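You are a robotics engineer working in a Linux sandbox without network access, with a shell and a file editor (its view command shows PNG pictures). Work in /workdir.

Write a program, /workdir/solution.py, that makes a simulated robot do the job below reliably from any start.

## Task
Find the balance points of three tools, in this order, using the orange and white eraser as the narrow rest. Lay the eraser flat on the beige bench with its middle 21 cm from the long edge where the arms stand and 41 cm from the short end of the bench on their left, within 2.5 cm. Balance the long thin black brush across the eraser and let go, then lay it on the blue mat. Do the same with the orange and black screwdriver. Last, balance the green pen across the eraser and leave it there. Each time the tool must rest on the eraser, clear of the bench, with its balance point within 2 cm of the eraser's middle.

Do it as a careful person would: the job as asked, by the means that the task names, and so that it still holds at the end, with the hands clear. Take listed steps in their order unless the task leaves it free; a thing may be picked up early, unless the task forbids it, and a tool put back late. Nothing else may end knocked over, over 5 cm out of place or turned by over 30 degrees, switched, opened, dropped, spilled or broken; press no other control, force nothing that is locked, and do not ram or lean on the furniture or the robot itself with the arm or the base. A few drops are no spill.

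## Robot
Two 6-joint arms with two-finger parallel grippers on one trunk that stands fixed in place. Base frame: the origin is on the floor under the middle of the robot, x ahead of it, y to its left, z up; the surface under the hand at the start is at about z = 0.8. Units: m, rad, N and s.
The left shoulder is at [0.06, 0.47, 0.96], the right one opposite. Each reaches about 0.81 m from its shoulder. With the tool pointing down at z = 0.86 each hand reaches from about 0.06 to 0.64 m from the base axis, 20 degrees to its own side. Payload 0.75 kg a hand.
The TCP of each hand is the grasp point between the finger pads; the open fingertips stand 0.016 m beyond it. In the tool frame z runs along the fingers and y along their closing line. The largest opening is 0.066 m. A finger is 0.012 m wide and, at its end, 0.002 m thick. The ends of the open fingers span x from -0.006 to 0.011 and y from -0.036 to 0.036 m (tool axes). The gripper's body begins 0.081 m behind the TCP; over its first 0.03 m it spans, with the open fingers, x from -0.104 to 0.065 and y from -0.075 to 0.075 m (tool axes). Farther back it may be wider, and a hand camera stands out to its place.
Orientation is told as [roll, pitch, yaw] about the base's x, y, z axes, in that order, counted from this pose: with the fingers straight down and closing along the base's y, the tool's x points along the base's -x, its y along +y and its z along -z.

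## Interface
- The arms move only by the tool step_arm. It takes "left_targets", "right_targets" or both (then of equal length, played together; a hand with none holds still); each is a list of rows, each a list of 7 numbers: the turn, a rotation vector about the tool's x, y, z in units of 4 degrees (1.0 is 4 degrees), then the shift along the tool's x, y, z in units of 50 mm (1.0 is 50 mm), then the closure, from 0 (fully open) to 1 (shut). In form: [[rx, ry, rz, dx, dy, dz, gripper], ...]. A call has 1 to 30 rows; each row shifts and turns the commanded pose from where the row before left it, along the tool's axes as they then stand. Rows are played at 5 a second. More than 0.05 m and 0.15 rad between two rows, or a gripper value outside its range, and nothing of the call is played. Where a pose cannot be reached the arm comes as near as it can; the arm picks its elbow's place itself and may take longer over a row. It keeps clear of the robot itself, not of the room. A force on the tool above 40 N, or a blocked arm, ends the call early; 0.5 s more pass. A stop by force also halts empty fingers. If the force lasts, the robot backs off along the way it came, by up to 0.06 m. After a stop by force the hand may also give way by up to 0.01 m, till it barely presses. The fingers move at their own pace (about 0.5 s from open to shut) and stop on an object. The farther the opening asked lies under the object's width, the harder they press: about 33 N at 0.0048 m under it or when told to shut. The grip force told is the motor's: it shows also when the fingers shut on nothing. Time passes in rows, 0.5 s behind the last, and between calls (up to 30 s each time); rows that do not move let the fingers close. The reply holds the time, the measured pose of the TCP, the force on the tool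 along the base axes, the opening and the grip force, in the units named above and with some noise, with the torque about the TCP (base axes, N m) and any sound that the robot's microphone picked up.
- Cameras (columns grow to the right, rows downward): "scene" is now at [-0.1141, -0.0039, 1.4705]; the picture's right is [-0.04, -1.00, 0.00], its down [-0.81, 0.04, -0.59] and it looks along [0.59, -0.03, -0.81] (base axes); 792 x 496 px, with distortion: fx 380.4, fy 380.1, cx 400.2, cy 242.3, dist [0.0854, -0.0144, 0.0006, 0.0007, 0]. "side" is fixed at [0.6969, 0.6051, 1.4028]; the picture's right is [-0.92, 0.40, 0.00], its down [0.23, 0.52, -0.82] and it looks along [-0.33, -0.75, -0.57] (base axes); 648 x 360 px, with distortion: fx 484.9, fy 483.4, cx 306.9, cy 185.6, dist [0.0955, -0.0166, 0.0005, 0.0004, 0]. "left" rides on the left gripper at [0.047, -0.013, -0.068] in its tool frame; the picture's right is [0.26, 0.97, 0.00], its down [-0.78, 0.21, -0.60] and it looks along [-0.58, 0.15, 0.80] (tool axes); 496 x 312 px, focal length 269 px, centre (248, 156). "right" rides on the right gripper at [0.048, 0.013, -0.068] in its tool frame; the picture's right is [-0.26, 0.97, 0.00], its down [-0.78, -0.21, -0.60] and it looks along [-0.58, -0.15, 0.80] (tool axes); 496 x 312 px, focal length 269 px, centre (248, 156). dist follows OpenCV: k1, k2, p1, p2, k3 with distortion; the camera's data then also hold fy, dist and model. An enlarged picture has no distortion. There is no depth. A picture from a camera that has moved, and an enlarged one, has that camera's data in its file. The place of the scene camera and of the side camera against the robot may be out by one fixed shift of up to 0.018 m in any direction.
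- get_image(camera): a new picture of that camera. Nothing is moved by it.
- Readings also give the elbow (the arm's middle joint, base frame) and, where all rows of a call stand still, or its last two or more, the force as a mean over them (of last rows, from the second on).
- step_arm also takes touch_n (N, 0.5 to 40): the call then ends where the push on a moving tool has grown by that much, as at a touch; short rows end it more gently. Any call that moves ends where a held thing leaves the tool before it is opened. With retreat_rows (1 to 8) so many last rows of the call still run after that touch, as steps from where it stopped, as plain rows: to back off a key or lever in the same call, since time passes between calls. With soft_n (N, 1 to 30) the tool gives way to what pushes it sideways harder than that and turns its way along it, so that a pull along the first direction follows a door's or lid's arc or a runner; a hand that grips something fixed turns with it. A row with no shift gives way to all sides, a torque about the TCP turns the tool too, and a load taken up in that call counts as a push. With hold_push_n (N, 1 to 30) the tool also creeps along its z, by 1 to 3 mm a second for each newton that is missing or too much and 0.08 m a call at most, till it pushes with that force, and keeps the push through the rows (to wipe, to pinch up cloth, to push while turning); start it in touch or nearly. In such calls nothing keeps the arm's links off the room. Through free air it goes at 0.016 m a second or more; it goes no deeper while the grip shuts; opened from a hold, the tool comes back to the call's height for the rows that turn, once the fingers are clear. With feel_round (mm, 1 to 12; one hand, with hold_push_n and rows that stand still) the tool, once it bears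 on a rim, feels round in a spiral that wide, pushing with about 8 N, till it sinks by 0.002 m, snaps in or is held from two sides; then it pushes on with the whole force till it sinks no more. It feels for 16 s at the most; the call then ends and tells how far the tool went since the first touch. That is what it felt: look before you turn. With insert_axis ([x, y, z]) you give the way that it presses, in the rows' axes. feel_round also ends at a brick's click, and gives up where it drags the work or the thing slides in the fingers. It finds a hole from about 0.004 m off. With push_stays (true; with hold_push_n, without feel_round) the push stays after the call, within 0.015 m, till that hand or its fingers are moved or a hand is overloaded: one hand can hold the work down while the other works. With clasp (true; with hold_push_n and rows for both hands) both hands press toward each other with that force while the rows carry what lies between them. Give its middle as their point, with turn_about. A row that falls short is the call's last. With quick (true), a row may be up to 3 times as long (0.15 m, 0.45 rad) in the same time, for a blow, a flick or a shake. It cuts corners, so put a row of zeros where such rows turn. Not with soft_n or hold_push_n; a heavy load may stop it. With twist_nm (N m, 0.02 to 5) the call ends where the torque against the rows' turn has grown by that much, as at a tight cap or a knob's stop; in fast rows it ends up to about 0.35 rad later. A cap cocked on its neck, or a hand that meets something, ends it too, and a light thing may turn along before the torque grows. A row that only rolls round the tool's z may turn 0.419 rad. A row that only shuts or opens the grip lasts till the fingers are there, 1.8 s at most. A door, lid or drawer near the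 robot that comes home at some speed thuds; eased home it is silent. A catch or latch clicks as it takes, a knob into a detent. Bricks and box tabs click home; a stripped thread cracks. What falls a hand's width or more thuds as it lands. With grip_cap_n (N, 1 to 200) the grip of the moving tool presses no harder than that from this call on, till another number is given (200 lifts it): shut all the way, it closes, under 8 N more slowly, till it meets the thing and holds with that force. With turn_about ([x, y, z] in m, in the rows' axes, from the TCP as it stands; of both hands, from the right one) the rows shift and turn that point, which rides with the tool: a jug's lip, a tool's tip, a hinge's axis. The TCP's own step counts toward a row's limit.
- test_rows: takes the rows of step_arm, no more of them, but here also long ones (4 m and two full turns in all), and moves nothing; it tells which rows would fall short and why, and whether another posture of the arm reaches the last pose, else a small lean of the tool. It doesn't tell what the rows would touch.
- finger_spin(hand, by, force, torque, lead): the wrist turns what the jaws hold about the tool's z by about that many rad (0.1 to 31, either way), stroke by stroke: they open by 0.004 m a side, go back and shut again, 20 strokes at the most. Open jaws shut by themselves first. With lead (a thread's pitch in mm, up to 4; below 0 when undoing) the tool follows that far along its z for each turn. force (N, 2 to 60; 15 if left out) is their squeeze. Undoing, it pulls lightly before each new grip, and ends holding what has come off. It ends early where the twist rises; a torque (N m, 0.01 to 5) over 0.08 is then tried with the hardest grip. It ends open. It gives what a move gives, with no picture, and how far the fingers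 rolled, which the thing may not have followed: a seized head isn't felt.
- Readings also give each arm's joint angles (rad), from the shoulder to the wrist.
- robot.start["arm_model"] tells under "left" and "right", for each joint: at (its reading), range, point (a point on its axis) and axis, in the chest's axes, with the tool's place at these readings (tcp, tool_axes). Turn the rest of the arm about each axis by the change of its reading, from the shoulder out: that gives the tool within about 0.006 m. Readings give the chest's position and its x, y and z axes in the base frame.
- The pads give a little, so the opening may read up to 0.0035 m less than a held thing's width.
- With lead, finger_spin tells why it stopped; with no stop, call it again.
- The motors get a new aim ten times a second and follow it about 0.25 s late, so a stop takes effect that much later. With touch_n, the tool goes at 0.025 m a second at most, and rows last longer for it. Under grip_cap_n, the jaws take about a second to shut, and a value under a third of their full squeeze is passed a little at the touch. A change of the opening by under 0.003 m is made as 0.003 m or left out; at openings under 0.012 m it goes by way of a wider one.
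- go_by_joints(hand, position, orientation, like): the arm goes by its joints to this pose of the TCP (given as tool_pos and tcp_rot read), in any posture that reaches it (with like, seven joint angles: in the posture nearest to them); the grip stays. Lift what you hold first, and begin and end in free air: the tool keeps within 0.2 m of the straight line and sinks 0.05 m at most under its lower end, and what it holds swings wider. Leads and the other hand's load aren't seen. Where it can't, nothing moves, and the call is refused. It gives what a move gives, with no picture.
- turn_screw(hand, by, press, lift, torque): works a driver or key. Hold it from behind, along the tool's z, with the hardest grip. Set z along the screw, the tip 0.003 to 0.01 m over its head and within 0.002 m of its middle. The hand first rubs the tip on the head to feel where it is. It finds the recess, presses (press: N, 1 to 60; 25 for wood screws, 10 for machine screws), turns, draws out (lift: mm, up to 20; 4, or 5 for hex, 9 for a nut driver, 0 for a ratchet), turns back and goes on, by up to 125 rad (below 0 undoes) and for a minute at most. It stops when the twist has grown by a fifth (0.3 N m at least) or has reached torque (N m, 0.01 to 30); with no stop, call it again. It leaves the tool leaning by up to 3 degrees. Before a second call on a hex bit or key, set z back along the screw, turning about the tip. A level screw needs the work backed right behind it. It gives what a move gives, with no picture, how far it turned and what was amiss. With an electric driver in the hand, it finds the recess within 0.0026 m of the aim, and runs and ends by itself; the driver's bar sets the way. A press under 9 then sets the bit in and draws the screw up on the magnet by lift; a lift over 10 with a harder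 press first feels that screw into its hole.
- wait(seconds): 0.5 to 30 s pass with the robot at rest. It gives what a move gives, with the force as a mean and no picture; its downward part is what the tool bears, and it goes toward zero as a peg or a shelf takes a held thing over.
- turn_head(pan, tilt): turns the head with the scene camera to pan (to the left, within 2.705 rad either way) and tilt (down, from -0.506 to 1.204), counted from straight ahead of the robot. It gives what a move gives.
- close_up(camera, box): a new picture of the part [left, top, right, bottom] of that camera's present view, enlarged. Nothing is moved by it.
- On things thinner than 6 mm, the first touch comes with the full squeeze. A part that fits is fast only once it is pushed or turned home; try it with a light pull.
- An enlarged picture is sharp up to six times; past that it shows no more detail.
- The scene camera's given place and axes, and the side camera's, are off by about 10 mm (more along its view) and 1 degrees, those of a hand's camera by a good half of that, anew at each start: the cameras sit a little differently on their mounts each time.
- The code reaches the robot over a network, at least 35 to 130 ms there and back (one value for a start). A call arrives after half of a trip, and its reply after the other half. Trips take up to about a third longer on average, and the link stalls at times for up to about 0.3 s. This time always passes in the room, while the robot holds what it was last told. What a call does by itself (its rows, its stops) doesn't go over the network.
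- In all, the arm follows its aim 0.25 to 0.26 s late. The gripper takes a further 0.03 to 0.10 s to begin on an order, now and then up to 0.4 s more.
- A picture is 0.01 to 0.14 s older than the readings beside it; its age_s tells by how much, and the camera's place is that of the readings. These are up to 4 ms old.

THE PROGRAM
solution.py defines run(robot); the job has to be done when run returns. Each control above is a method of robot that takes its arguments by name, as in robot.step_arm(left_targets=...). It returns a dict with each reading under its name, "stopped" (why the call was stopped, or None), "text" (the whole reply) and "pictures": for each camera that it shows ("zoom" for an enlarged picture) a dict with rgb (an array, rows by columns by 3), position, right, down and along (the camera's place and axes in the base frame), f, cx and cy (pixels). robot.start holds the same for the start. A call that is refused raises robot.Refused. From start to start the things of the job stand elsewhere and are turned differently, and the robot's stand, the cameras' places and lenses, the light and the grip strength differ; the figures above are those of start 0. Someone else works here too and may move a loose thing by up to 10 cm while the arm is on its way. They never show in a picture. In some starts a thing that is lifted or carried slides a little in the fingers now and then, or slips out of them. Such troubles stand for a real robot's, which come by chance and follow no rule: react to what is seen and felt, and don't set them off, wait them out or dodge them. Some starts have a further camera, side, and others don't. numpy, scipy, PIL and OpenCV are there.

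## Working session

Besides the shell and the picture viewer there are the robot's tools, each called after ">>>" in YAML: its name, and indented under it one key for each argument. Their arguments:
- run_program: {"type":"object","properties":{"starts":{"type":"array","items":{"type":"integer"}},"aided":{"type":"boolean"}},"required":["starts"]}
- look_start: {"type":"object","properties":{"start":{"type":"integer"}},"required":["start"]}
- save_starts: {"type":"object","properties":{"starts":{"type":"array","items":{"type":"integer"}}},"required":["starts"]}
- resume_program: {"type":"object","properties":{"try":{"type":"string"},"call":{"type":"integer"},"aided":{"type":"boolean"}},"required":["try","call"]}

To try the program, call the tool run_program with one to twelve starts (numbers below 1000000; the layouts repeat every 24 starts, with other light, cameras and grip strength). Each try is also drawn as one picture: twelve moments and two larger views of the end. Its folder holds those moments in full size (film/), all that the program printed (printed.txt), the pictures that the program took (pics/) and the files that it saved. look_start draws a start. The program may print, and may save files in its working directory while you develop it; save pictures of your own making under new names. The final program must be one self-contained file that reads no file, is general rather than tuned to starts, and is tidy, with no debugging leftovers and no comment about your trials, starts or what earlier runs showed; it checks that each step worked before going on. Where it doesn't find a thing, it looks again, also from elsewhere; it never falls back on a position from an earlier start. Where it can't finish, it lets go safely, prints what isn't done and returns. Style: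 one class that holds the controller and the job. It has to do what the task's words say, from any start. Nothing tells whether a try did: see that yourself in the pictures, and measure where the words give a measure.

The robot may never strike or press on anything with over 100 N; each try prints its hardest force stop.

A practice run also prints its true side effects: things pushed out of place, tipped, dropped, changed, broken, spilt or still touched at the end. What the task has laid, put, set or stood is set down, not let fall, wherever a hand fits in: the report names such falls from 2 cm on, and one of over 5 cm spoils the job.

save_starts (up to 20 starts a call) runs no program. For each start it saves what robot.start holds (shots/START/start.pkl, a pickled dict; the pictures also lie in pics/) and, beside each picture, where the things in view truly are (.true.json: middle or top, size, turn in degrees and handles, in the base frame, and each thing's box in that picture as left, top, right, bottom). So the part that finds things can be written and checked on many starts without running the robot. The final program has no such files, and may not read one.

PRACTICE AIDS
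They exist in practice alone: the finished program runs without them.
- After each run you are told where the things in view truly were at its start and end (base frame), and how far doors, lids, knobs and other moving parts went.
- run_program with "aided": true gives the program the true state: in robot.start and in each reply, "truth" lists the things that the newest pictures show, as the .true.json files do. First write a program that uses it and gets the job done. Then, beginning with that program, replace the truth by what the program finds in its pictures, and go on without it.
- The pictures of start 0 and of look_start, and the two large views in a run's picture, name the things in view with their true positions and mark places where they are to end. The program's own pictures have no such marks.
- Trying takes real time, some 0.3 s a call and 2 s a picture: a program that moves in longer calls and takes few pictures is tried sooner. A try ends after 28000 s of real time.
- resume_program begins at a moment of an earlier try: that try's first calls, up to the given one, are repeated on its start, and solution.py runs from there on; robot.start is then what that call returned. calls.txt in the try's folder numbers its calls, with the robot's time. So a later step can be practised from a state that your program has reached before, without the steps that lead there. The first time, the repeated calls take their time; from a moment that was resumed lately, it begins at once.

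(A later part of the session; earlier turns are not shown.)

```bash
cd /workdir && ls && cat build.sh && wc -l src/* && cat src/a_head.py src/b_geom.py
```

```text
__pycache__
base_dev.py
build.sh
core.py
dev.py
ed.py
lg.sh
mont.py
o1.txt
pics
runs
shots
showlog.py
solution.py
src
src_007
start0
t1.py
t2.py
t3.py
t4.py
t5.py
t6.py
t7.py
vis.py
vis_old.py
x_notes.py
x_res.py
x_tmp.py
#!/bin/bash
# build.sh dev [extra.py] | final
cd /workdir
cat src/[a-g]_*.py > core.py
if [ "$1" = final ]; then grep -v '#DEV$' core.py > solution.py; else cat core.py src/z_dev.py $2 > solution.py; fi
cat core.py src/z_dev.py > vis.py
python3 -m py_compile solution.py && wc -l solution.py
   82 src/a_head.py
  373 src/b_geom.py
  141 src/c_est.py
  230 src/d_see.py
   96 src/e_move.py
  156 src/f_plan.py
  266 src/g_job.py
   81 src/z_dev.py
 1425 total
"""Balance a brush, a screwdriver and a pen on an eraser.

Every thing has a small solid model whose outline is fitted to the pictures. One
Kalman filter holds the things' poses together with the errors of the cameras and
the arms, so each look both finds the things and calibrates the robot.
"""
import itertools
from types import SimpleNamespace

import cv2
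import numpy as np
from scipy.spatial import cKDTree
from scipy.spatial.transform import Rotation

HANDS = ("left", "right")
TOOLS = ("brush", "screwdriver", "pen")
LOOSE = ("eraser",) + TOOLS
FLAT_SIDED = ("eraser", "brush")
THINGS = ("bench", "mat") + LOOSE
BENCH_Z = 0.8
RAIL_WIDTH = 0.045                      # metal rail between the beige top and the long edge
SPOT_FROM_FRONT, SPOT_FROM_LEFT = 0.21, 0.41

DARK, ORANGE, GREEN, WHITE, BLUE, BEIGE, METAL, HIDDEN, EMPTY = range(9)

# A thing's x runs along it to its tip. Stations: x, half width, half height (mm) and the
# colour from there on. The first number tells how square the section is (2 is round).
SHAPES = {
    "eraser": (14, [(-31, 10.5, 5.5, METAL), (-29.7, 11.3, 6.1, ORANGE), (8, 11.1, 6.2, WHITE),
                    (28, 11, 6, WHITE), (30.5, 10.3, 4.3, None)]),
    "brush": (6, [(-80, 6.7, 3.9, DARK), (-40, 6.9, 3.8, DARK), (0, 7, 3.8, DARK), (39.9, 7, 3.8, METAL),
                  (40.1, 8.5, 4.3, METAL), (56.5, 8.4, 4.4, METAL), (56.7, 8.3, 2.7, DARK), (79.5, 8.1, 2.5, None)]),
    "screwdriver": (2.5, [(-102, 7, 7, ORANGE), (-99.4, 12.8, 12.8, ORANGE), (-97, 14.8, 14.7, ORANGE),
                          (-86.5, 15.8, 15, DARK), (-71, 15.6, 15.6, DARK), (-49, 15.3, 15.5, DARK),
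                          (-39.7, 14.5, 14.6, DARK), (-25.6, 11.9, 11.5, ORANGE), (-20, 11.6, 11.6, ORANGE),
                          (-10, 12.6, 12.7, ORANGE), (-4.4, 11.7, 12, ORANGE), (-2.4, 8.5, 8, ORANGE),
                          (-2.3, 2.8, 2.8, METAL), (45, 3, 3, METAL), (87.7, 2.8, 2.8, DARK),
                          (97, 3, 3, DARK), (102.3, 1.9, 1.9, None)]),
    "pen": (2, [(-71, 1.8, 1.8, METAL), (-63.2, 1.8, 1.8, GREEN), (-63, 2.8, 2.8, GREEN), (-59.5, 4.5, 4.5, GREEN),
                (-13.7, 4.7, 4.7, METAL), (-11.1, 4.7, 4.7, GREEN), (19.3, 4.7, 4.7, DARK),
                (53.2, 4.3, 4.3, METAL), (71, 0.6, 0.6, None)]),
}
MAT_SIZE = (0.26, 0.20, 0.003)
# A shut finger's stations in the tool frame: z, x from, x to, y from, y to (mm).
FINGER = [(16, -2, 7.9, 0, 1.5), (-14, -12.3, 14.1, 2.8, 14.5), (-30, -18, 17.5, 4.3, 21.5),
          (-42, -22, 23, 5, 29.5), (-60, -25, 25, 7.5, 29)]

# Along a thing's x (m): the first guess of its balance point, and the stretch fit for gripping.
BALANCE_GUESS = {"eraser": 0.0, "brush": -0.001, "screwdriver": -0.017, "pen": 0.0}
GRIP_STRETCH = {"eraser": (-0.016, 0.016), "brush": (-0.06, 0.026), "screwdriver": (-0.075, -0.046),
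                "pen": (-0.05, 0.046)}
WIDTH = {"eraser": 0.022, "brush": 0.014, "screwdriver": 0.032, "pen": 0.0095}
AXIS_HEIGHT = {"eraser": 0.0061, "brush": 0.0044, "screwdriver": 0.0123, "pen": 0.005, "mat": 0.0013}
REST_PITCH = {"screwdriver": -0.06}

DOWN = np.diag([-1.0, 1.0, -1.0])
QUARTER_ROLL = np.array([[1.0, 0, 0, 0], [0, 0, -1, 0], [0, 1, 0, 0], [0, 0, 0, 1]])
FULL_OPENING = 0.066
GRIP_FORCE = 20
PARKING = {"left": (0.27, 0.47, 1.05), "right": (0.26, -0.55, 1.05)}
HEAD_POSES = ((-0.05, 0.9), (0.3, 0.85), (-0.4, 0.85))
CLUTTER_HEIGHT = 0.07                   # taken for anything on the bench that has no model
MAX_STEPS = 36

# Standard errors: three of place (m) and three of turn (rad), or one for each joint (rad).
SCENE_ERROR = np.array([0.015, 0.015, 0.02, 0.02, 0.02, 0.02])
MOUNT_ERROR = np.array([0.004, 0.004, 0.007, 0.008, 0.008, 0.008])
JOINT_ERROR = np.array([0.016, 0.014, 0.018, 0.04, 0.04, 0.06])
SLACK_ERROR = np.array([0.002, 0.002, 0.002, 0.01, 0.01, 0.01])
FLAW_ERROR = np.array([0.0003, 0.0002, 0.0003, 0.002, 0.002, 0.002])
FLAT_ERROR = np.array([0.04, 0.04, 0.0003, 0.001, 0.001, 0.1])
LYING_ERROR = np.array([0.04, 0.04, 0.0004, 0.02, 0.004, 0.15])
LEANING_ERROR = np.array([0.02, 0.02, 0.006, 0.1, 0.12, 0.15])
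HELD_ERROR = np.array([0.003, 0.0005, 0.001, 0.02, 0.02, 0.015])
SLIDE_ERROR = np.array([0.002, 0.0001, 0.0007, 0.005, 0.02, 0.003])
JOSTLE_ERROR = np.array([0.002, 0.002, 0, 0, 0, 0.04])


class Setback(Exception):
    """A step did not go as planned."""


def frame(rotation=None, position=(0, 0, 0)):
    pose = np.eye(4)
    if rotation is not None:
        pose[:3, :3] = rotation
    pose[:3, 3] = position
    return pose


def turn(vector):
    return cv2.Rodrigues(np.asarray(vector, float))[0]


def nudge(six):
    """The pose for a shift (first three) and a rotation vector (last three)."""
    return frame(turn(six[3:]), six[:3])


def difference(pose):
    return np.r_[pose[:3, 3], Rotation.from_matrix(pose[:3, :3]).as_rotvec()]


def camera_frame(picture):
    axes = np.array([picture["right"], picture["down"], picture["along"]]).T
    return frame(Rotation.from_matrix(axes).as_matrix(), picture["position"])


def inverse(pose):
    return frame(pose[:3, :3].T, -pose[:3, :3].T @ pose[:3, 3])


def apply(pose, points):
    """Move points by a pose, or by each of a stack of poses."""
    shift = pose[:3, 3] if pose.ndim == 2 else pose[:, None, :3, 3]
    return np.asarray(points, float) @ np.swapaxes(pose[..., :3, :3], -1, -2) + shift


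def lying(position, heading, pitch=0.0):
    return frame(turn([0, 0, heading]) @ turn([0, -pitch, 0]), position)


def resting(name, foot, heading):
    """A thing's pose when it lies by itself on a level surface, with its middle over this point."""
    return lying(np.add(foot, (0, 0, AXIS_HEIGHT[name])), heading, REST_PITCH.get(name, 0.0))


def raised(pose, height):
    return frame(None, (0, 0, height)) @ pose


def heading_of(pose):
    return np.arctan2(pose[1, 0], pose[0, 0])


def pitch_of(pose):
    return np.arcsin(pose[2, 0])


def on_edge(name, pose):
    return name in FLAT_SIDED and abs(pose[2, 1]) > 0.7


def unrolled(pose):
    """The same pose, rolled about its x till its y is level."""
    return lying(pose[:3, 3], heading_of(pose), pitch_of(pose))


def wrap(angle):
    return (angle + np.pi) % (2 * np.pi) - np.pi


def ramp(value, zero, one):
    return np.clip((value - zero) / (one - zero), 0, 1)


def box(xs, ys, zs):
    return np.array(list(itertools.product(xs, ys, zs)), float)


def solid(name):
    """A thing as convex pieces (corners, colour) in its own frame."""
    if name == "bench":
        return [(box((0, 0.9), (0, -1.6), (0,)), BEIGE)]
    if name == "mat":
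        return [(box((-0.5, 0.5), (-0.5, 0.5), (0.5,)) * MAT_SIZE, BLUE)]
    power, stations = SHAPES[name]
    angles = (np.arange(20) + 0.5) * np.pi / 10
    circle = np.c_[np.cos(angles), np.sin(angles)]
    section = np.sign(circle) * np.abs(circle) ** (2 / power)
    section /= section.max()
    rings = [np.c_[np.full(20, x), section * (w, h)] / 1000 for x, w, h, _ in stations]
    return [(np.vstack(rings[i:i + 2]), stations[i][3]) for i in range(len(rings) - 1)]


def fingers(opening, colour):
    """Both fingers as convex pieces in the tool frame; only their ends get the colour."""
    pieces = []
    for side in (-1, 1):
        rings = [(box((a, b), (c, d), (z,)) / 1000 + (0, opening / 2, 0)) * (1, side, 1)
                 for z, a, b, c, d in FINGER]
        pieces += [(np.vstack(rings[i:i + 2]), HIDDEN if i else colour) for i in range(len(rings) - 1)]
    return pieces


HAND_BODY = [(box((-0.025, 0.025), (-0.077, 0.077), (-0.12, -0.06)), HIDDEN),
             (box((0.0, 0.068), (-0.028, 0.028), (-0.11, -0.055)), HIDDEN),
             (box((-0.106, 0.0), (-0.03, 0.03), (-0.15, -0.081)), HIDDEN),
             (box((-0.04, 0.04), (-0.04, 0.04), (-0.24, -0.11)), HIDDEN)]


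def corners_of(pieces):
    return np.vstack([corners for corners, _ in pieces])


def cloud(pieces, spacing):
    """Points spread through convex pieces, for measuring gaps."""
    points = []
    for corners, _ in pieces:
        first, second = np.triu_indices(len(corners), 1)
        count = int(np.ptp(corners, axis=0).max() / spacing) + 2
        points.append(np.linspace(corners[first], corners[second], count).reshape(-1, 3))
    points = np.vstack(points)
    return points[np.unique(np.round(points / spacing), axis=0, return_index=True)[1]]


def spine(name):
    """Points along a thing's axis."""
    stations = SHAPES[name][1]
    return box(np.linspace(stations[0][0], stations[-1][0], 21) / 1000, (0,), (0,))


def project(lens, points):
    return lens.centre + lens.f * points[..., :2] / points[..., 2:]


def silhouette(lens, corners, near=0.008):
    """The corners (camera frame) that make up a convex piece's outline, in order."""
    behind = corners[:, 2] < near
    if behind.all():
        return corners[:0]
    if behind.any():
        a, b = corners[~behind][:, None], corners[behind][None]
        cuts = a + (b - a) * (near - a[..., 2:]) / (b[..., 2:] - a[..., 2:])
        corners = np.vstack([corners[~behind], cuts.reshape(-1, 3)])
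    return corners[cv2.convexHull(project(lens, corners).astype(np.float32), returnPoints=False)[:, 0]]


def paint(canvas, lens, pose, pieces, margin=0):
    """Paint the pieces' colours, far ones first; return their outlines."""
    eye = inverse(pose)[0, 3]

    def order(piece):
        along = piece[0][:, 0]
        return piece[1] == HIDDEN, -max(along.min() - eye, eye - along.max())

    outlines = []
    for corners, colour in sorted(pieces, key=order):
        outline = silhouette(lens, apply(pose, corners))
        if len(outline) > 2:
            polygon = np.round(project(lens, outline) * 16).astype(np.int32)
            cv2.fillConvexPoly(canvas, polygon, colour, shift=4)
            if margin:
                cv2.polylines(canvas, [polygon], True, colour, 2 * margin, shift=4)
            outlines.append((outline, colour))
    return outlines


def sample(image, pixels):
    pixels = pixels.astype(np.float32)
    return cv2.remap(image, pixels[..., 0], pixels[..., 1], cv2.INTER_LINEAR, borderMode=cv2.BORDER_REPLICATE)


def colour_shares(rgb, on_bench):
    """How far each pixel has each colour, judged against the bench's beige."""
    soft = cv2.GaussianBlur(rgb, (0, 0), 0.8) + 6
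    red, green, blue = cv2.split(soft)
    beige = (green > 1.04 * blue) & (red > blue) & (green > 0.55 * np.percentile(green, 90))
    if (beige & on_bench).sum() > 2000:
        beige &= on_bench
    reference = np.median(soft[beige], axis=0) if beige.sum() > 200 else np.float32([190, 178, 146])
    red, green, blue = cv2.split(np.log(soft / reference))
    warm, cold, light = red - green, blue - green, (red + green + blue) / 3
    shares = {ORANGE: ramp(warm, 0.10, 0.18) * ramp(cold, -0.03, -0.10) * ramp(light, -1.6, -1.2),
              GREEN: ramp(warm, -0.12, -0.24) * ramp(cold, 0.10, 0.02) * ramp(light, -1.6, -1.2),
              BLUE: ramp(warm, -0.11, -0.19) * ramp(cold, 0.08, 0.16) * ramp(light, -0.9, -0.65)}
    plain = np.clip(1 - sum(shares.values()), 0, 1)
    grey = ramp(cold, 0.03, 0.10)
    shares[DARK] = plain * ramp(light - 0.25 * grey, -0.7, -0.9)
    shares[WHITE] = (plain - shares[DARK]) * grey
    shares[BEIGE] = (plain - shares[DARK]) * (1 - grey)
    return shares


def edge_points(lens, pose, pieces, hidden):
    """Points on a model's visible edges: place (own frame), pixel, normal, colours inside and out."""
    canvas = np.full(hidden.shape, EMPTY, np.uint8)
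    outlines = paint(canvas, lens, pose, pieces)
    canvas[hidden] = HIDDEN
    points, normals, colours = [np.zeros((0, 3))], [np.zeros((0, 2))], []
    for outline, colour in outlines:
        if colour == HIDDEN:
            continue
        ring = np.vstack([outline, outline[:1]])
        sides = np.diff(project(lens, ring), axis=0)
        lengths = np.hypot(*sides.T) + 1e-9
        ends = np.cumsum(lengths)
        marks = np.arange(0.5, ends[-1], 8 if colour in (BEIGE, BLUE) else 3)
        side = np.searchsorted(ends, marks)
        rest = ((ends[side] - marks) / lengths[side])[:, None]
        a, b = rest / ring[side, 2:], (1 - rest) / ring[side + 1, 2:]
        points.append((a * ring[side] + b * ring[side + 1]) / (a + b))
        normals.append(sides[side][:, ::-1] * (1, -1) / lengths[side, None])
        colours += [colour] * len(marks)
    points, normals, colours = np.vstack(points), np.vstack(normals), np.array(colours, int)
    pixels = project(lens, points)
    keep = np.flatnonzero(((pixels > 4) & (pixels < np.array(hidden.shape[::-1]) - 5)).all(axis=1))
    inner, outer = (canvas[tuple(np.round(pixels[keep] + step * normals[keep]).astype(int).T[::-1])]
                    for step in (-1.2, 2))
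    edge = (inner == colours[keep]) & (outer != inner) & (outer != HIDDEN) & (np.minimum(inner, outer) < METAL)
    keep = keep[edge]
    return apply(inverse(pose), points[keep]), pixels[keep], normals[keep], inner[edge], outer[edge]


def match_edges(view, pose, pieces, hidden, reach):
    """Seek each model edge in the picture, up to `reach` pixels along its normal."""
    points, pixels, normals, inner, outer = edge_points(view.lens, pose, pieces, hidden)
    if len(points) == 0:
        return SimpleNamespace(points=points, pixels=pixels, normals=normals, sought=0)
    steps = np.arange(-reach - 3, reach + 4)
    lines = pixels[:, None] + steps[:, None] * normals[:, None]
    shares = np.zeros((EMPTY + 1,) + lines.shape[:2])
    for colour, share in view.shares.items():
        shares[colour] = sample(share, lines)
    rows = np.arange(len(points))
    inside, outside = shares[inner, rows], shares[outer, rows]
    inside = np.where(inner[:, None] == METAL, 1 - outside, inside)
    outside = np.where(outer[:, None] >= METAL, 1 - inside, outside)
    outside *= np.where(outer[:, None] == EMPTY, 1 - shares[DARK], 1)

    def around(values, offsets):
        return np.mean([values[:, 3 + k:len(steps) - 3 + k] for k in offsets], axis=0)

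    strength = around(inside, (-3, -2, -1)) + around(outside, (1, 2, 3)) - 1
    best = np.argmax(strength - 0.2 * np.abs(steps[3:-3]) / reach, axis=1)
    found = strength[rows, best] > 0.5
    sought = found | (inner != WHITE) | (shares[BEIGE, :, reach + 6] > 0.5)
    pixels = lines[rows, best + 3]
    fine = np.arange(-3, 3.1, 0.5)
    for _ in range(2):
        profile = sample(view.rgb, pixels[:, None] + fine[:, None] * normals[:, None])
        profile -= profile[:, -2:].mean(axis=1, keepdims=True)
        contrast = profile[:, :2].mean(axis=1, keepdims=True)
        within = (profile * contrast).sum(axis=2) / ((contrast ** 2).sum(axis=2) + 1)
        pixels = pixels + normals * (0.5 * ramp(within, 0.2, 0.8).sum(axis=1, keepdims=True) - 3.25)
    return SimpleNamespace(points=points[found], pixels=pixels[found], normals=normals[found], sought=sought.sum())


def edge_errors(lens, pose, edges):
    """How far each matched edge is missed, how that changes with the pose, and its noise (pixels)."""
    seen = apply(pose, edges.points)
    misses = ((edges.pixels - project(lens, seen)) * edges.normals).sum(axis=1)
    scale = lens.f / np.maximum(seen[:, 2], 0.005)
    depthwise = -(edges.normals * seen[:, :2]).sum(axis=1) * scale / lens.f
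    slope = (np.c_[edges.normals, depthwise] * scale[:, None]) @ pose[:3, :3]
    return misses, np.c_[slope, np.cross(edges.points, slope)], np.hypot(0.5, 0.0003 * scale)


def best_fit(*fits):
    return max(filter(None, fits), key=lambda fit: fit.merit, default=None)


def from_above(view, camera, places):
    """The pixels at which a grid of places shows."""
    seen = apply(inverse(camera), places)
    seen[..., 2] = np.maximum(seen[..., 2], 1e-3)
    return np.clip(project(view.lens, seen), -9, 9999)


def in_sight(hidden, pixels):
    return sample(np.pad(np.float32(~hidden)[1:-1, 1:-1], 1), pixels)


def search(view, camera, pieces, hidden, guess, extent, headings):
    """Slide and turn a model over the picture, seen from above; return the best score and pose."""
    size = max(np.linalg.norm(corners, axis=1).max() for corners, _ in pieces) + 0.015
    cell, drop = 0.002, camera[2, 3] - guess[2, 3]
    above = frame(np.diag([1.0, -1.0, -1.0]), camera[:3, 3])
    middle = apply(inverse(above), guess[:3, 3])[:2] / cell
    half, slack = int(size / cell), (np.asarray(extent) / cell).astype(int)
    u, v = np.meshgrid(*(np.arange(-half - s, half + s + 1) * cell for s in slack))
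    pixels = from_above(view, camera, guess[:3, 3] + np.dstack([u, -v, 0 * u]))
    visible = in_sight(hidden, pixels)
    colours = {colour for _, colour in pieces if colour < METAL}
    maps = {colour: visible * (2 * sample(view.shares[colour], pixels) - 1) for colour in colours}
    lens = SimpleNamespace(f=drop / cell, centre=half - middle)
    best = (-1.0, guess)
    for heading in headings:
        pose = frame(turn([0, 0, heading]) @ guess[:3, :3], guess[:3, 3])
        canvas = np.full((2 * half + 1,) * 2, EMPTY, np.uint8)
        paint(canvas, lens, inverse(above) @ pose, pieces)
        score, total = 0, 1e-6
        for colour in colours:
            part = np.float32(canvas == colour)
            rim = cv2.dilate(part, np.ones((7, 7), np.uint8)) - part
            inside, outside = (0.6, 0.4) if colour == WHITE else (1, 1)
            kernel = inside * part - outside * rim * part.sum() / max(rim.sum(), 1)
            score = score + cv2.matchTemplate(maps[colour], np.float32(kernel), cv2.TM_CCORR)
            total += np.abs(kernel).sum()
        _, top, _, place = cv2.minMaxLoc(score / total)
        if top > best[0]:
            pose[:2, 3] += (place - slack) * (cell, -cell)
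            best = (top, pose)
    return best


def arm_sizes(start, hand):
    model = start["arm_model"][hand]
    joints = np.array([model["point"][1], model["point"][3], model["point"][5], model["tcp"]])
    upper, fore, last = np.linalg.norm(np.diff(joints, axis=0), axis=1)
    return SimpleNamespace(shoulder=joints[0] + start["chest position"], upper=upper, fore=fore, last=last)


def forward(arm, angles):
    """The tool's pose for swing, shoulder, elbow, forearm roll, wrist bend and wrist roll."""
    rotation, position = np.eye(3), arm.shoulder
    for angle, axis, length in zip(angles, (2, 1, 1, 2, 1, 2), (0, arm.upper, arm.fore, 0, arm.last, 0)):
        rotation = rotation @ turn(angle * np.eye(3)[axis])
        position = position + length * rotation[:, 2]
    return frame(rotation, position)


def backward(arm, poses):
    """The joint angles for each of a stack of tool poses."""
    wrist = poses[:, :3, 3] - arm.last * poses[:, :3, 2] - arm.shoulder
    span = np.linalg.norm(wrist, axis=1)
    swing = np.arctan2(wrist[:, 1], wrist[:, 0])
    elbow = np.arccos(np.clip((span ** 2 - arm.upper ** 2 - arm.fore ** 2) / (2 * arm.upper * arm.fore), -1, 1))
    shoulder = np.arccos(wrist[:, 2] / span) - np.arctan2(np.sin(elbow), arm.upper / arm.fore + np.cos(elbow))
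    forearm = Rotation.from_euler("ZY", np.c_[swing, shoulder + elbow]).as_matrix()
    rest = np.swapaxes(forearm, 1, 2) @ poses[:, :3, :3]
    return np.c_[swing, shoulder, elbow, np.arctan2(rest[:, 1, 2], rest[:, 0, 2]),
                 np.arccos(np.clip(rest[:, 2, 2], -1, 1)), np.arctan2(rest[:, 2, 1], -rest[:, 2, 0])]


def strain(arm, poses):
    """How awkward each tool pose is for the arm; infinite where it can't be worked in."""
    _, _, elbow, twist, bend, roll = np.abs(backward(arm, poses)).T
    radius = np.linalg.norm(poses[:, :2, 3] - arm.shoulder[:2], axis=1)
    cost = (6 * ramp(elbow, 1.05, 0.62) ** 2 + 6 * ramp(bend, 0.65, 0.2) ** 2 + 9 * ramp(radius, 0.21, 0.15) ** 2
            + (twist / 1.2) ** 2 + (roll / 1.8) ** 4)
    return np.where((elbow > 0.62) & (bend > 0.2) & (twist < 2.2) & (roll < 2.85), cost, np.inf)


def friction_band(arm, angles):
    """How far each joint's reading lies above its command while it grows, and while it shrinks."""
    lever = arm.upper * np.sin(angles[1]) + arm.fore * np.sin(angles[1] + angles[2])
    return (np.array([-0.002, 0.004, -0.001, -0.003, -0.003, -0.002]),
            np.array([0.002, 0.09 * lever, 0.013, 0.003, 0.004, 0.002]))


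def straight_path(arm, start, goal, pace):
    """Tool poses along a straight line, turning the way round that the wrist can follow."""
    def facing(pose):
        bearing = np.arctan2(*(pose[:2, 3] - arm.shoulder[:2])[::-1])
        return bearing + wrap(np.arctan2(-pose[0, 1], pose[1, 1]) - bearing)

    swing = np.array([0, 0, facing(goal) - facing(start)])
    lean = Rotation.from_matrix((turn(swing) @ start[:3, :3]).T @ goal[:3, :3]).as_rotvec()
    shift = goal[:3, 3] - start[:3, 3]
    count = int(max(np.linalg.norm(shift), 0.22 * (abs(swing[2]) + np.linalg.norm(lean))) / pace) + 1
    return np.array([frame(turn(part * swing) @ start[:3, :3] @ turn(part * lean), start[:3, 3] + part * shift)
                     for part in np.linspace(0, 1, count + 1)])
```

```bash
cd /workdir && cat src/c_est.py
```

```text
class BalanceJob:
    """The controller and the job."""

    def __init__(self, robot):
        self.robot = robot
        self.reading = robot.start
        self.overview = robot.start["pictures"]["scene"]
        self.arms = {hand: arm_sizes(robot.start, hand) for hand in HANDS}
        self.angles = {hand: self.read_angles(hand) for hand in HANDS}
        self.aims = dict(self.angles)
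        self.closures = dict.fromkeys(HANDS, 0.0)
        self.parked = set()
        self.mounts = {hand: inverse(self.read_pose(hand)) @ camera_frame(robot.start["pictures"][hand])
                       for hand in HANDS}
        self.finger_fits = dict.fromkeys(HANDS, 0)
        self.solids = {name: solid(name) for name in THINGS}
        self.clouds = {name: cloud(self.solids[name], 0.004) for name in LOOSE}
        self.clouds["hand"] = cloud(HAND_BODY[:3], 0.012)
        self.clutter = np.zeros((0, 3))
        self.balance_points = dict(BALANCE_GUESS)
        self.balanced = set()
        keys = ["scene", "flaw", *THINGS, *itertools.product(HANDS, ("joints", "slack", "mount"))]
        self.blocks = {key: slice(6 * i, 6 * i + 6) for i, key in enumerate(keys)}
        self.state = np.zeros(6 * len(keys))
        self.spread = np.zeros((len(self.state),) * 2)
        self.anchors = {}
        self.holder = {}
        self.forget("scene", SCENE_ERROR)
        for hand in HANDS:
            self.forget((hand, "joints"), JOINT_ERROR)
            self.forget((hand, "slack"), SLACK_ERROR)
            self.forget((hand, "mount"), MOUNT_ERROR)

    # ---------------------------------------------------------------- the filter

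    def forget(self, key, errors):
        block = self.blocks[key]
        self.state[block] = 0
        self.spread[block, :] = self.spread[:, block] = 0
        self.spread[block, block] = np.diag(np.square(errors))

    def loosen(self, key, errors):
        block = self.blocks[key]
        self.spread[block, block] += np.diag(np.square(errors))

    def assume(self, name, pose, errors, hand=None):
        """Take a thing to be at this pose, lying free or riding in a hand."""
        self.holder[name] = hand
        self.anchors[name] = inverse(self.pose(hand)) @ pose if hand else pose
        self.forget(name, errors)

    def belief(self):
        return self.state.copy(), self.spread.copy(), dict(self.anchors)

    def believe(self, belief):
        self.state, self.spread, self.anchors = belief

    def take_reading(self, reply):
        """Keep a reply's readings; an arm's slack changes the more, the farther it has moved."""
        self.reading = reply
        for hand in HANDS:
            before, self.angles[hand] = self.angles[hand], self.read_angles(hand)
            kept = np.exp(-np.abs(self.angles[hand] - before).sum() / 1.5)
            block = self.blocks[hand, "slack"]
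            self.state[block] *= kept
            self.spread[block, :] *= kept
            self.spread[:, block] *= kept
            self.loosen((hand, "slack"), SLACK_ERROR * np.sqrt(1 - kept ** 2))

    def opening(self, hand):
        return self.reading[hand + "_grip_width"]

    def read_pose(self, hand):
        rotation = Rotation.from_euler("xyz", self.reading[hand + "_tcp_rot"]).as_matrix()
        return frame(rotation @ DOWN, self.reading[hand + "_tool_pos"])

    def read_angles(self, hand):
        return backward(self.arms[hand], self.read_pose(hand)[None])[0]

    def pose(self, name, state=None):
        """Where a thing or a hand truly is; a hand's reading is corrected for joint offsets and slack."""
        state = self.state if state is None else state
        if name in HANDS:
            pose = forward(self.arms[name], self.angles[name] + state[self.blocks[name, "joints"]])
            slack = state[self.blocks[name, "slack"]]
            return frame(turn(slack[3:]) @ pose[:3, :3], pose[:3, 3] + slack[:3])
        pose = self.anchors[name] @ nudge(state[self.blocks[name]])
        return self.pose(self.holder[name], state) @ pose if self.holder[name] else pose

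    def camera_pose(self, view, state=None):
        state = self.state if state is None else state
        if view.camera in HANDS:
            mount = self.mounts[view.camera] @ nudge(state[self.blocks[view.camera, "mount"]])
            return self.pose(view.camera, state) @ mount
        return view.told @ nudge(state[self.blocks["scene"]])

    def pieces(self, name):
        return fingers(self.opening(name), DARK) if name in HANDS else self.solids[name]

    def fit(self, view, name, hidden, seed=None, reaches=(12, 8, 5, 3)):
        """Fit a model's edges to the picture by an iterated Kalman update, without keeping it."""
        self.forget("flaw", FLAW_ERROR)
        arms = {view.camera, name, self.holder.get(name)}
        active = np.r_[tuple(block for key, block in self.blocks.items()
                             if key in (view.camera, name, "flaw") or key[0] in arms)]

        def relative(state):
            flaw = nudge(state[self.blocks["flaw"]])
            return inverse(self.camera_pose(view, state)) @ self.pose(name, state) @ flaw

        state, unit = self.state, 1e-5 * np.eye(len(self.state))
        link = np.zeros((6, len(state)))
        pose = relative(state) if seed is None else inverse(self.camera_pose(view)) @ seed
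        for reach in reaches:
            edges = match_edges(view, pose, self.pieces(name), hidden, reach)
            if len(edges.points) < 12:
                return None
            misses, _, noise = edge_errors(view.lens, pose, edges)
            pose = relative(state)
            for i in active:
                link[:, i] = difference(inverse(pose) @ relative(state + unit[i])) / 1e-5
            prior = link @ self.spread @ link.T
            for _ in range(2):
                weights = min(1, 30 / len(misses)) / (noise ** 2 + (3 * misses / reach) ** 2)
                misses, slopes, _ = edge_errors(view.lens, pose, edges)
                weighted = slopes.T * weights - np.outer(slopes.T @ weights, weights) / (weights.sum() + 10)
                information = weighted @ slopes
                gain = self.spread @ link.T @ np.linalg.inv(np.eye(6) + information @ prior)
                state = self.state + gain @ (weighted @ misses + information @ link @ (state - self.state))
                pose = relative(state)
                misses, _, noise = edge_errors(view.lens, pose, edges)
        change = link @ (state - self.state)
        surprise = change @ np.linalg.solve(prior, change)
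        matched = int((np.abs(misses) < 2.5 * noise).sum())
        self.dev_fit(view, name, hidden, pose, edges, matched, surprise)  #DEV
        if matched < max(25, 0.5 * edges.sought) or surprise > 45:
            return None
        spread = self.spread - gain @ information @ link @ self.spread
        return SimpleNamespace(belief=(state, (spread + spread.T) / 2, dict(self.anchors)), pose=self.pose(name, state),
                               share=matched / edges.sought, merit=1.5 * matched - 0.5 * edges.sought)
```

```bash
cd /workdir && cat src/d_see.py
```

```text
    # ---------------------------------------------------------------- seeing

    def make_view(self, camera, picture):
        rgb = np.float32(picture["rgb"])
        lens = SimpleNamespace(f=picture["f"], centre=np.array([picture["cx"], picture["cy"]]) - 0.5)
        view = SimpleNamespace(camera=camera, rgb=rgb, lens=lens, told=camera_frame(picture))
        on_bench = np.zeros(rgb.shape[:2], np.uint8)
        bench = self.pose("bench") if "bench" in self.anchors else lying((0.3, 0.2, BENCH_Z), 0)
        paint(on_bench, lens, inverse(self.camera_pose(view)) @ bench, self.solids["bench"])
        view.shares = colour_shares(rgb, on_bench > 0)
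        return view

    def hand_view(self, hand, picture=None):
        """A picture from a hand's camera; the fingers in the first ones show how it sits on its mount."""
        view = self.make_view(hand, picture or self.robot.get_image(camera=hand)["pictures"][hand])
        if self.finger_fits[hand] < 3 and self.opening(hand) > 0.035:
            reaches = (5, 3) if self.finger_fits[hand] else (40, 30, 20, 10, 5, 3)
            fit = self.fit(view, hand, self.cover(view, [], 0), reaches=reaches)
            if fit and fit.share > 0.75:
                self.believe(fit.belief)
                self.finger_fits[hand] += 1
        return view

    def scene_view(self, place, half_width):
        """An enlarged picture from the head's camera, centred on a place as far as its view allows."""
        whole = self.overview
        seen = apply(inverse(camera_frame(whole) @ nudge(self.state[self.blocks["scene"]])), place)
        ray = seen[:2] / seen[2]
        middle = (whole["cx"], whole["cy"]) + whole["f"] * ray * (1 + whole.get("dist", [0])[0] * ray @ ray)
        size = np.array(whole["rgb"].shape[1::-1])
        half = size * min(whole["f"] * half_width / seen[2] / size[0], 0.5)
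        middle = np.clip(middle, half, size - half)
        part = [int(edge) for edge in (*(middle - half), *(middle + half))]
        return self.make_view("scene", self.robot.close_up(camera="scene", box=part)["pictures"]["zoom"])

    def limbs(self, hand):
        """The hand's body, forearm and upper arm as convex pieces in the tool frame."""
        arm = self.arms[hand]
        elbow, shoulder = apply(inverse(self.pose(hand)), [self.reading[hand + "_elbow"], arm.shoulder])
        cube = box(*[(-0.035, 0.035)] * 3)
        return HAND_BODY + [(np.vstack([cube + elbow, cube + end]), HIDDEN) for end in ((0, 0, -arm.last), shoulder)]

    def cover(self, view, names, margin):
        """The pixels that these hands and things take up."""
        canvas = np.full(view.rgb.shape[:2], EMPTY, np.uint8)
        to_camera = inverse(self.camera_pose(view))
        for name in names:
            pieces = self.pieces(name) + (self.limbs(name) if name in HANDS and name != view.camera else [])
            paint(canvas, view.lens, to_camera @ self.pose(name), pieces, margin)
        return canvas != EMPTY

    def hidden(self, view, name):
        """The pixels where something else is in front of a thing."""
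        height = self.pose(name)[2, 3] if name in self.anchors else BENCH_Z
        higher = [other for other in self.others(name) if self.pose(other)[2, 3] > height]
        return self.cover(view, [*HANDS, *higher], 3)

    def others(self, name):
        return [other for other in LOOSE if other != name and other in self.anchors]

    def assume_resting(self, name, pose):
        """Take a thing to lie here: flat on the bench, unless something may be under it."""
        flat = resting(name, (*pose[:2, 3], BENCH_Z), heading_of(pose))
        if on_edge(name, pose):
            flat = raised(flat, WIDTH[name] / 2 - AXIS_HEIGHT[name]) @ QUARTER_ROLL
        if name == "mat":
            self.assume(name, flat, FLAT_ERROR)
        elif any(self.gap(name, flat, other) < 0.002 for other in self.others(name)):
            self.assume(name, flat if name == "eraser" else raised(flat, 0.01), LEANING_ERROR)
        elif "mat" in self.anchors and self.mat_inset(apply(flat, spine(name))).max() > -0.01:
            self.assume(name, raised(flat, 0.0025), np.maximum(LYING_ERROR, LEANING_ERROR / 6))
        else:
            self.assume(name, flat, LYING_ERROR)

    def confirm(self, view, names):
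        """Learn from those things that the picture shows where they are expected."""
        for name in names:
            fit = self.fit(view, name, self.hidden(view, name), reaches=(8, 4, 3)) if name in self.anchors else None
            if fit and fit.share > 0.7:
                self.believe(fit.belief)

    def in_full_view(self, view, name, pose):
        pixels = from_above(view, self.camera_pose(view), apply(pose, corners_of(self.solids[name]))[None])
        return in_sight(self.cover(view, HANDS, 0), pixels).mean() > (0.4 if name == "mat" else 0.9)

    def fit_afresh(self, view, name, hidden, seed):
        """Fit a thing that has left its place, or has slid in the fingers."""
        before = self.belief()
        if self.holder[name]:
            self.loosen(name, 8 * SLIDE_ERROR)
        else:
            self.assume_resting(name, seed)
        fit = self.fit(view, name, hidden, seed, (20, 12, 8, 5, 3))
        self.believe(before)
        return fit

    def locate(self, view, name):
        """Find a thing in a picture, where it is expected or else near there; tell whether it shows."""
        hidden, held = self.hidden(view, name), self.holder[name]
        widely = view.camera == "scene" and not held
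        fit, moved = self.fit(view, name, hidden), None
        if not fit or fit.share < 0.93:
            headings = np.arange(0, 360, 4) if widely else (0,) if held else (0, -4, 4, -8, 8)
            score, seed = search(view, self.camera_pose(view), self.pieces(name), hidden, self.pose(name),
                                 [0.13 if widely else 0.06] * 2, np.radians(headings))
            self.dev(f"   search {name} {score:.2f} {difference(inverse(self.pose(name)) @ seed) * UU}")  #DEV
            if score > 0.2:
                fit = best_fit(fit, self.fit(view, name, hidden, seed))
            if score > (0.2 if held else 0.35) and (not fit or fit.share < 0.85):
                seeds = [seed, seed @ QUARTER_ROLL] if name in FLAT_SIDED and not held else [seed]
                moved = best_fit(*(self.fit_afresh(view, name, hidden, seed) for seed in seeds))
        self.dev(f"   locate {name} {[f and (round(f.merit), round(float(f.share), 2), bool(on_edge(name, f.pose))) for f in (fit, moved)]}")  #DEV
        if moved and (not fit or fit.merit < 0.8 * moved.merit):
            fit, sure = moved, self.in_full_view(view, name, moved.pose) and (widely or moved.share > 0.85)
        else:
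            sure = fit and (fit.share > 0.7 or self.in_full_view(view, name, fit.pose))
        if not fit or not (sure or held):
            return False
        self.believe(fit.belief)
        self.dev_dump(view, name, hidden)  #DEV
        return True

    def look(self, camera, *names):
        """Take a picture of these things; return the names of those that it shows."""
        if camera in HANDS:
            view = self.hand_view(camera)
        else:
            view = self.scene_view(self.pose(names[0])[:3, 3], 0.26 if "mat" in names else 0.16)
        found = [name for name in names if self.locate(view, name)]
        if found:
            self.confirm(view, [name for name in THINGS if name not in names and not self.holder.get(name)])
        return found

    def find_bench(self, view):
        """Find the beige top's near left corner."""
        xs, ys = np.arange(0.1, 0.7, 0.003), np.arange(0.8, -0.3, -0.003)
        pixels = from_above(view, self.camera_pose(view), box(xs, ys, (BENCH_Z,)).reshape(len(xs), len(ys), 3))
        beige = sample(view.shares[BEIGE], pixels) * in_sight(self.cover(view, HANDS, 3), pixels) > 0.5
        beige = cv2.morphologyEx(np.uint8(beige), cv2.MORPH_OPEN, np.ones((5, 5), np.uint8))
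        count, labels, stats, _ = cv2.connectedComponentsWithStats(beige)
        if count < 2:
            return
        top = labels == 1 + np.argmax(stats[1:, cv2.CC_STAT_AREA])
        front = np.percentile(xs[top.argmax(axis=0)[top.any(axis=0)]], 30)
        left = np.percentile(ys[top.argmax(axis=1)[top.any(axis=1)]], 70)
        self.assume("bench", lying((front, left, BENCH_Z), 0), FLAT_ERROR)
        corner = self.scene_view((front + 0.12, left - 0.15, BENCH_Z), 0.3)
        fit = self.fit(corner, "bench", self.hidden(corner, "bench"), reaches=(24, 12, 6, 3))
        if fit and fit.share > 0.65:
            self.believe(fit.belief)
        else:
            del self.anchors["bench"]

    def find(self, name, views):
        """Seek a thing over the whole bench, and check the likeliest places in a closer picture."""
        middle = resting(name, (0.5, -0.05, BENCH_Z), 0)
        finds = [(*search(view, self.camera_pose(view), self.pieces(name), self.hidden(view, name), middle,
                          (0.36, 0.62), np.radians(np.arange(0, 180 if name == "mat" else 360, 4))), view)
                 for view in views]
        for score, pose, view in sorted(finds, key=lambda find: -find[0]):
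            self.dev(f"   find {name} {score:.2f} {pose[:2, 3].round(3)}")  #DEV
            if score > 0.35:
                self.assume_resting(name, pose)
                if self.look("scene", name) or (view.camera in HANDS and self.locate(view, name)):
                    return
                del self.anchors[name]

    def map_clutter(self, views):
        """Note where the bench is covered by things that aren't the job's."""
        xs, ys = np.arange(0.015, 0.65, 0.005), -np.arange(0.015, 1.15, 0.005)
        places = apply(self.pose("bench"), box(xs, ys, (0,))).reshape(len(xs), len(ys), 3)
        covered = np.zeros(places.shape[:2], bool)
        for view in views:
            pixels = from_above(view, self.camera_pose(view), places)
            known = self.cover(view, [*HANDS, *(name for name in self.anchors if name != "bench")], 4)
            covered |= (1 - sample(view.shares[BEIGE], pixels)) * in_sight(known, pixels) > 0.7
        covered = cv2.morphologyEx(np.uint8(covered), cv2.MORPH_OPEN, np.ones((5, 5), np.uint8)) > 0
        feet = places[::2, ::2][covered[::2, ::2]]
        self.clutter = np.vstack([feet + (0, 0, height) for height in np.linspace(0, CLUTTER_HEIGHT, 8)])

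    def turn_head(self, pan, tilt):
        if np.abs(np.subtract(self.reading["head pan, tilt"], (pan, tilt))).max() > 0.02:
            self.take_reading(self.robot.turn_head(pan=pan, tilt=tilt))
            self.take_reading(self.robot.wait(seconds=0.5))
            self.overview = self.robot.get_image(camera="scene")["pictures"]["scene"]
            self.loosen("scene", SCENE_ERROR / 3)

    def missing(self):
        return [name for name in ("bench", "screwdriver", "pen", "brush", "eraser", "mat") if name not in self.anchors]

    def survey(self):
        """With the arms out of the way, find everything; what doesn't show is sought from elsewhere."""
        for hand in HANDS:
            self.park(hand)
        self.turn_head(*HEAD_POSES[0])
        for name in THINGS[:0:-1]:
            if name in self.anchors and not self.look("scene", name):
                del self.anchors[name]
        for head_pose in HEAD_POSES:
            if self.missing():
                self.turn_head(*head_pose)
                self.scan_with_head()
        self.turn_head(*HEAD_POSES[0])
        for hand in HANDS:
            if self.missing() and "bench" in self.anchors:
                self.scan_with_hand(hand)
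        if self.missing():
            raise Setback("can't find the " + " or the ".join(self.missing()))

    def scan_with_head(self):
        views = [self.scene_view((0.47, y, BENCH_Z), 0.46) for y in (0.17, -0.27)]
        if "bench" not in self.anchors:
            self.find_bench(views[0])
        if "bench" in self.anchors:
            for name in self.missing():
                self.find(name, views)
            for view in views:
                self.confirm(view, ["bench"])
            self.map_clutter(views)

    def scan_with_hand(self, hand):
        side = np.sign(self.arms[hand].shoulder[1])
        for x, y, heading in ((0.27, 0.35, 0), (0.27, 0.15, 0), (0.45, 0.3, 0.8)):
            if self.missing():
                self.move(hand, lying((x, side * y, 1.02), -side * heading) @ frame(DOWN))
                view = self.hand_view(hand)
                for name in self.missing():
                    self.find(name, [view])
        self.park(hand)
```

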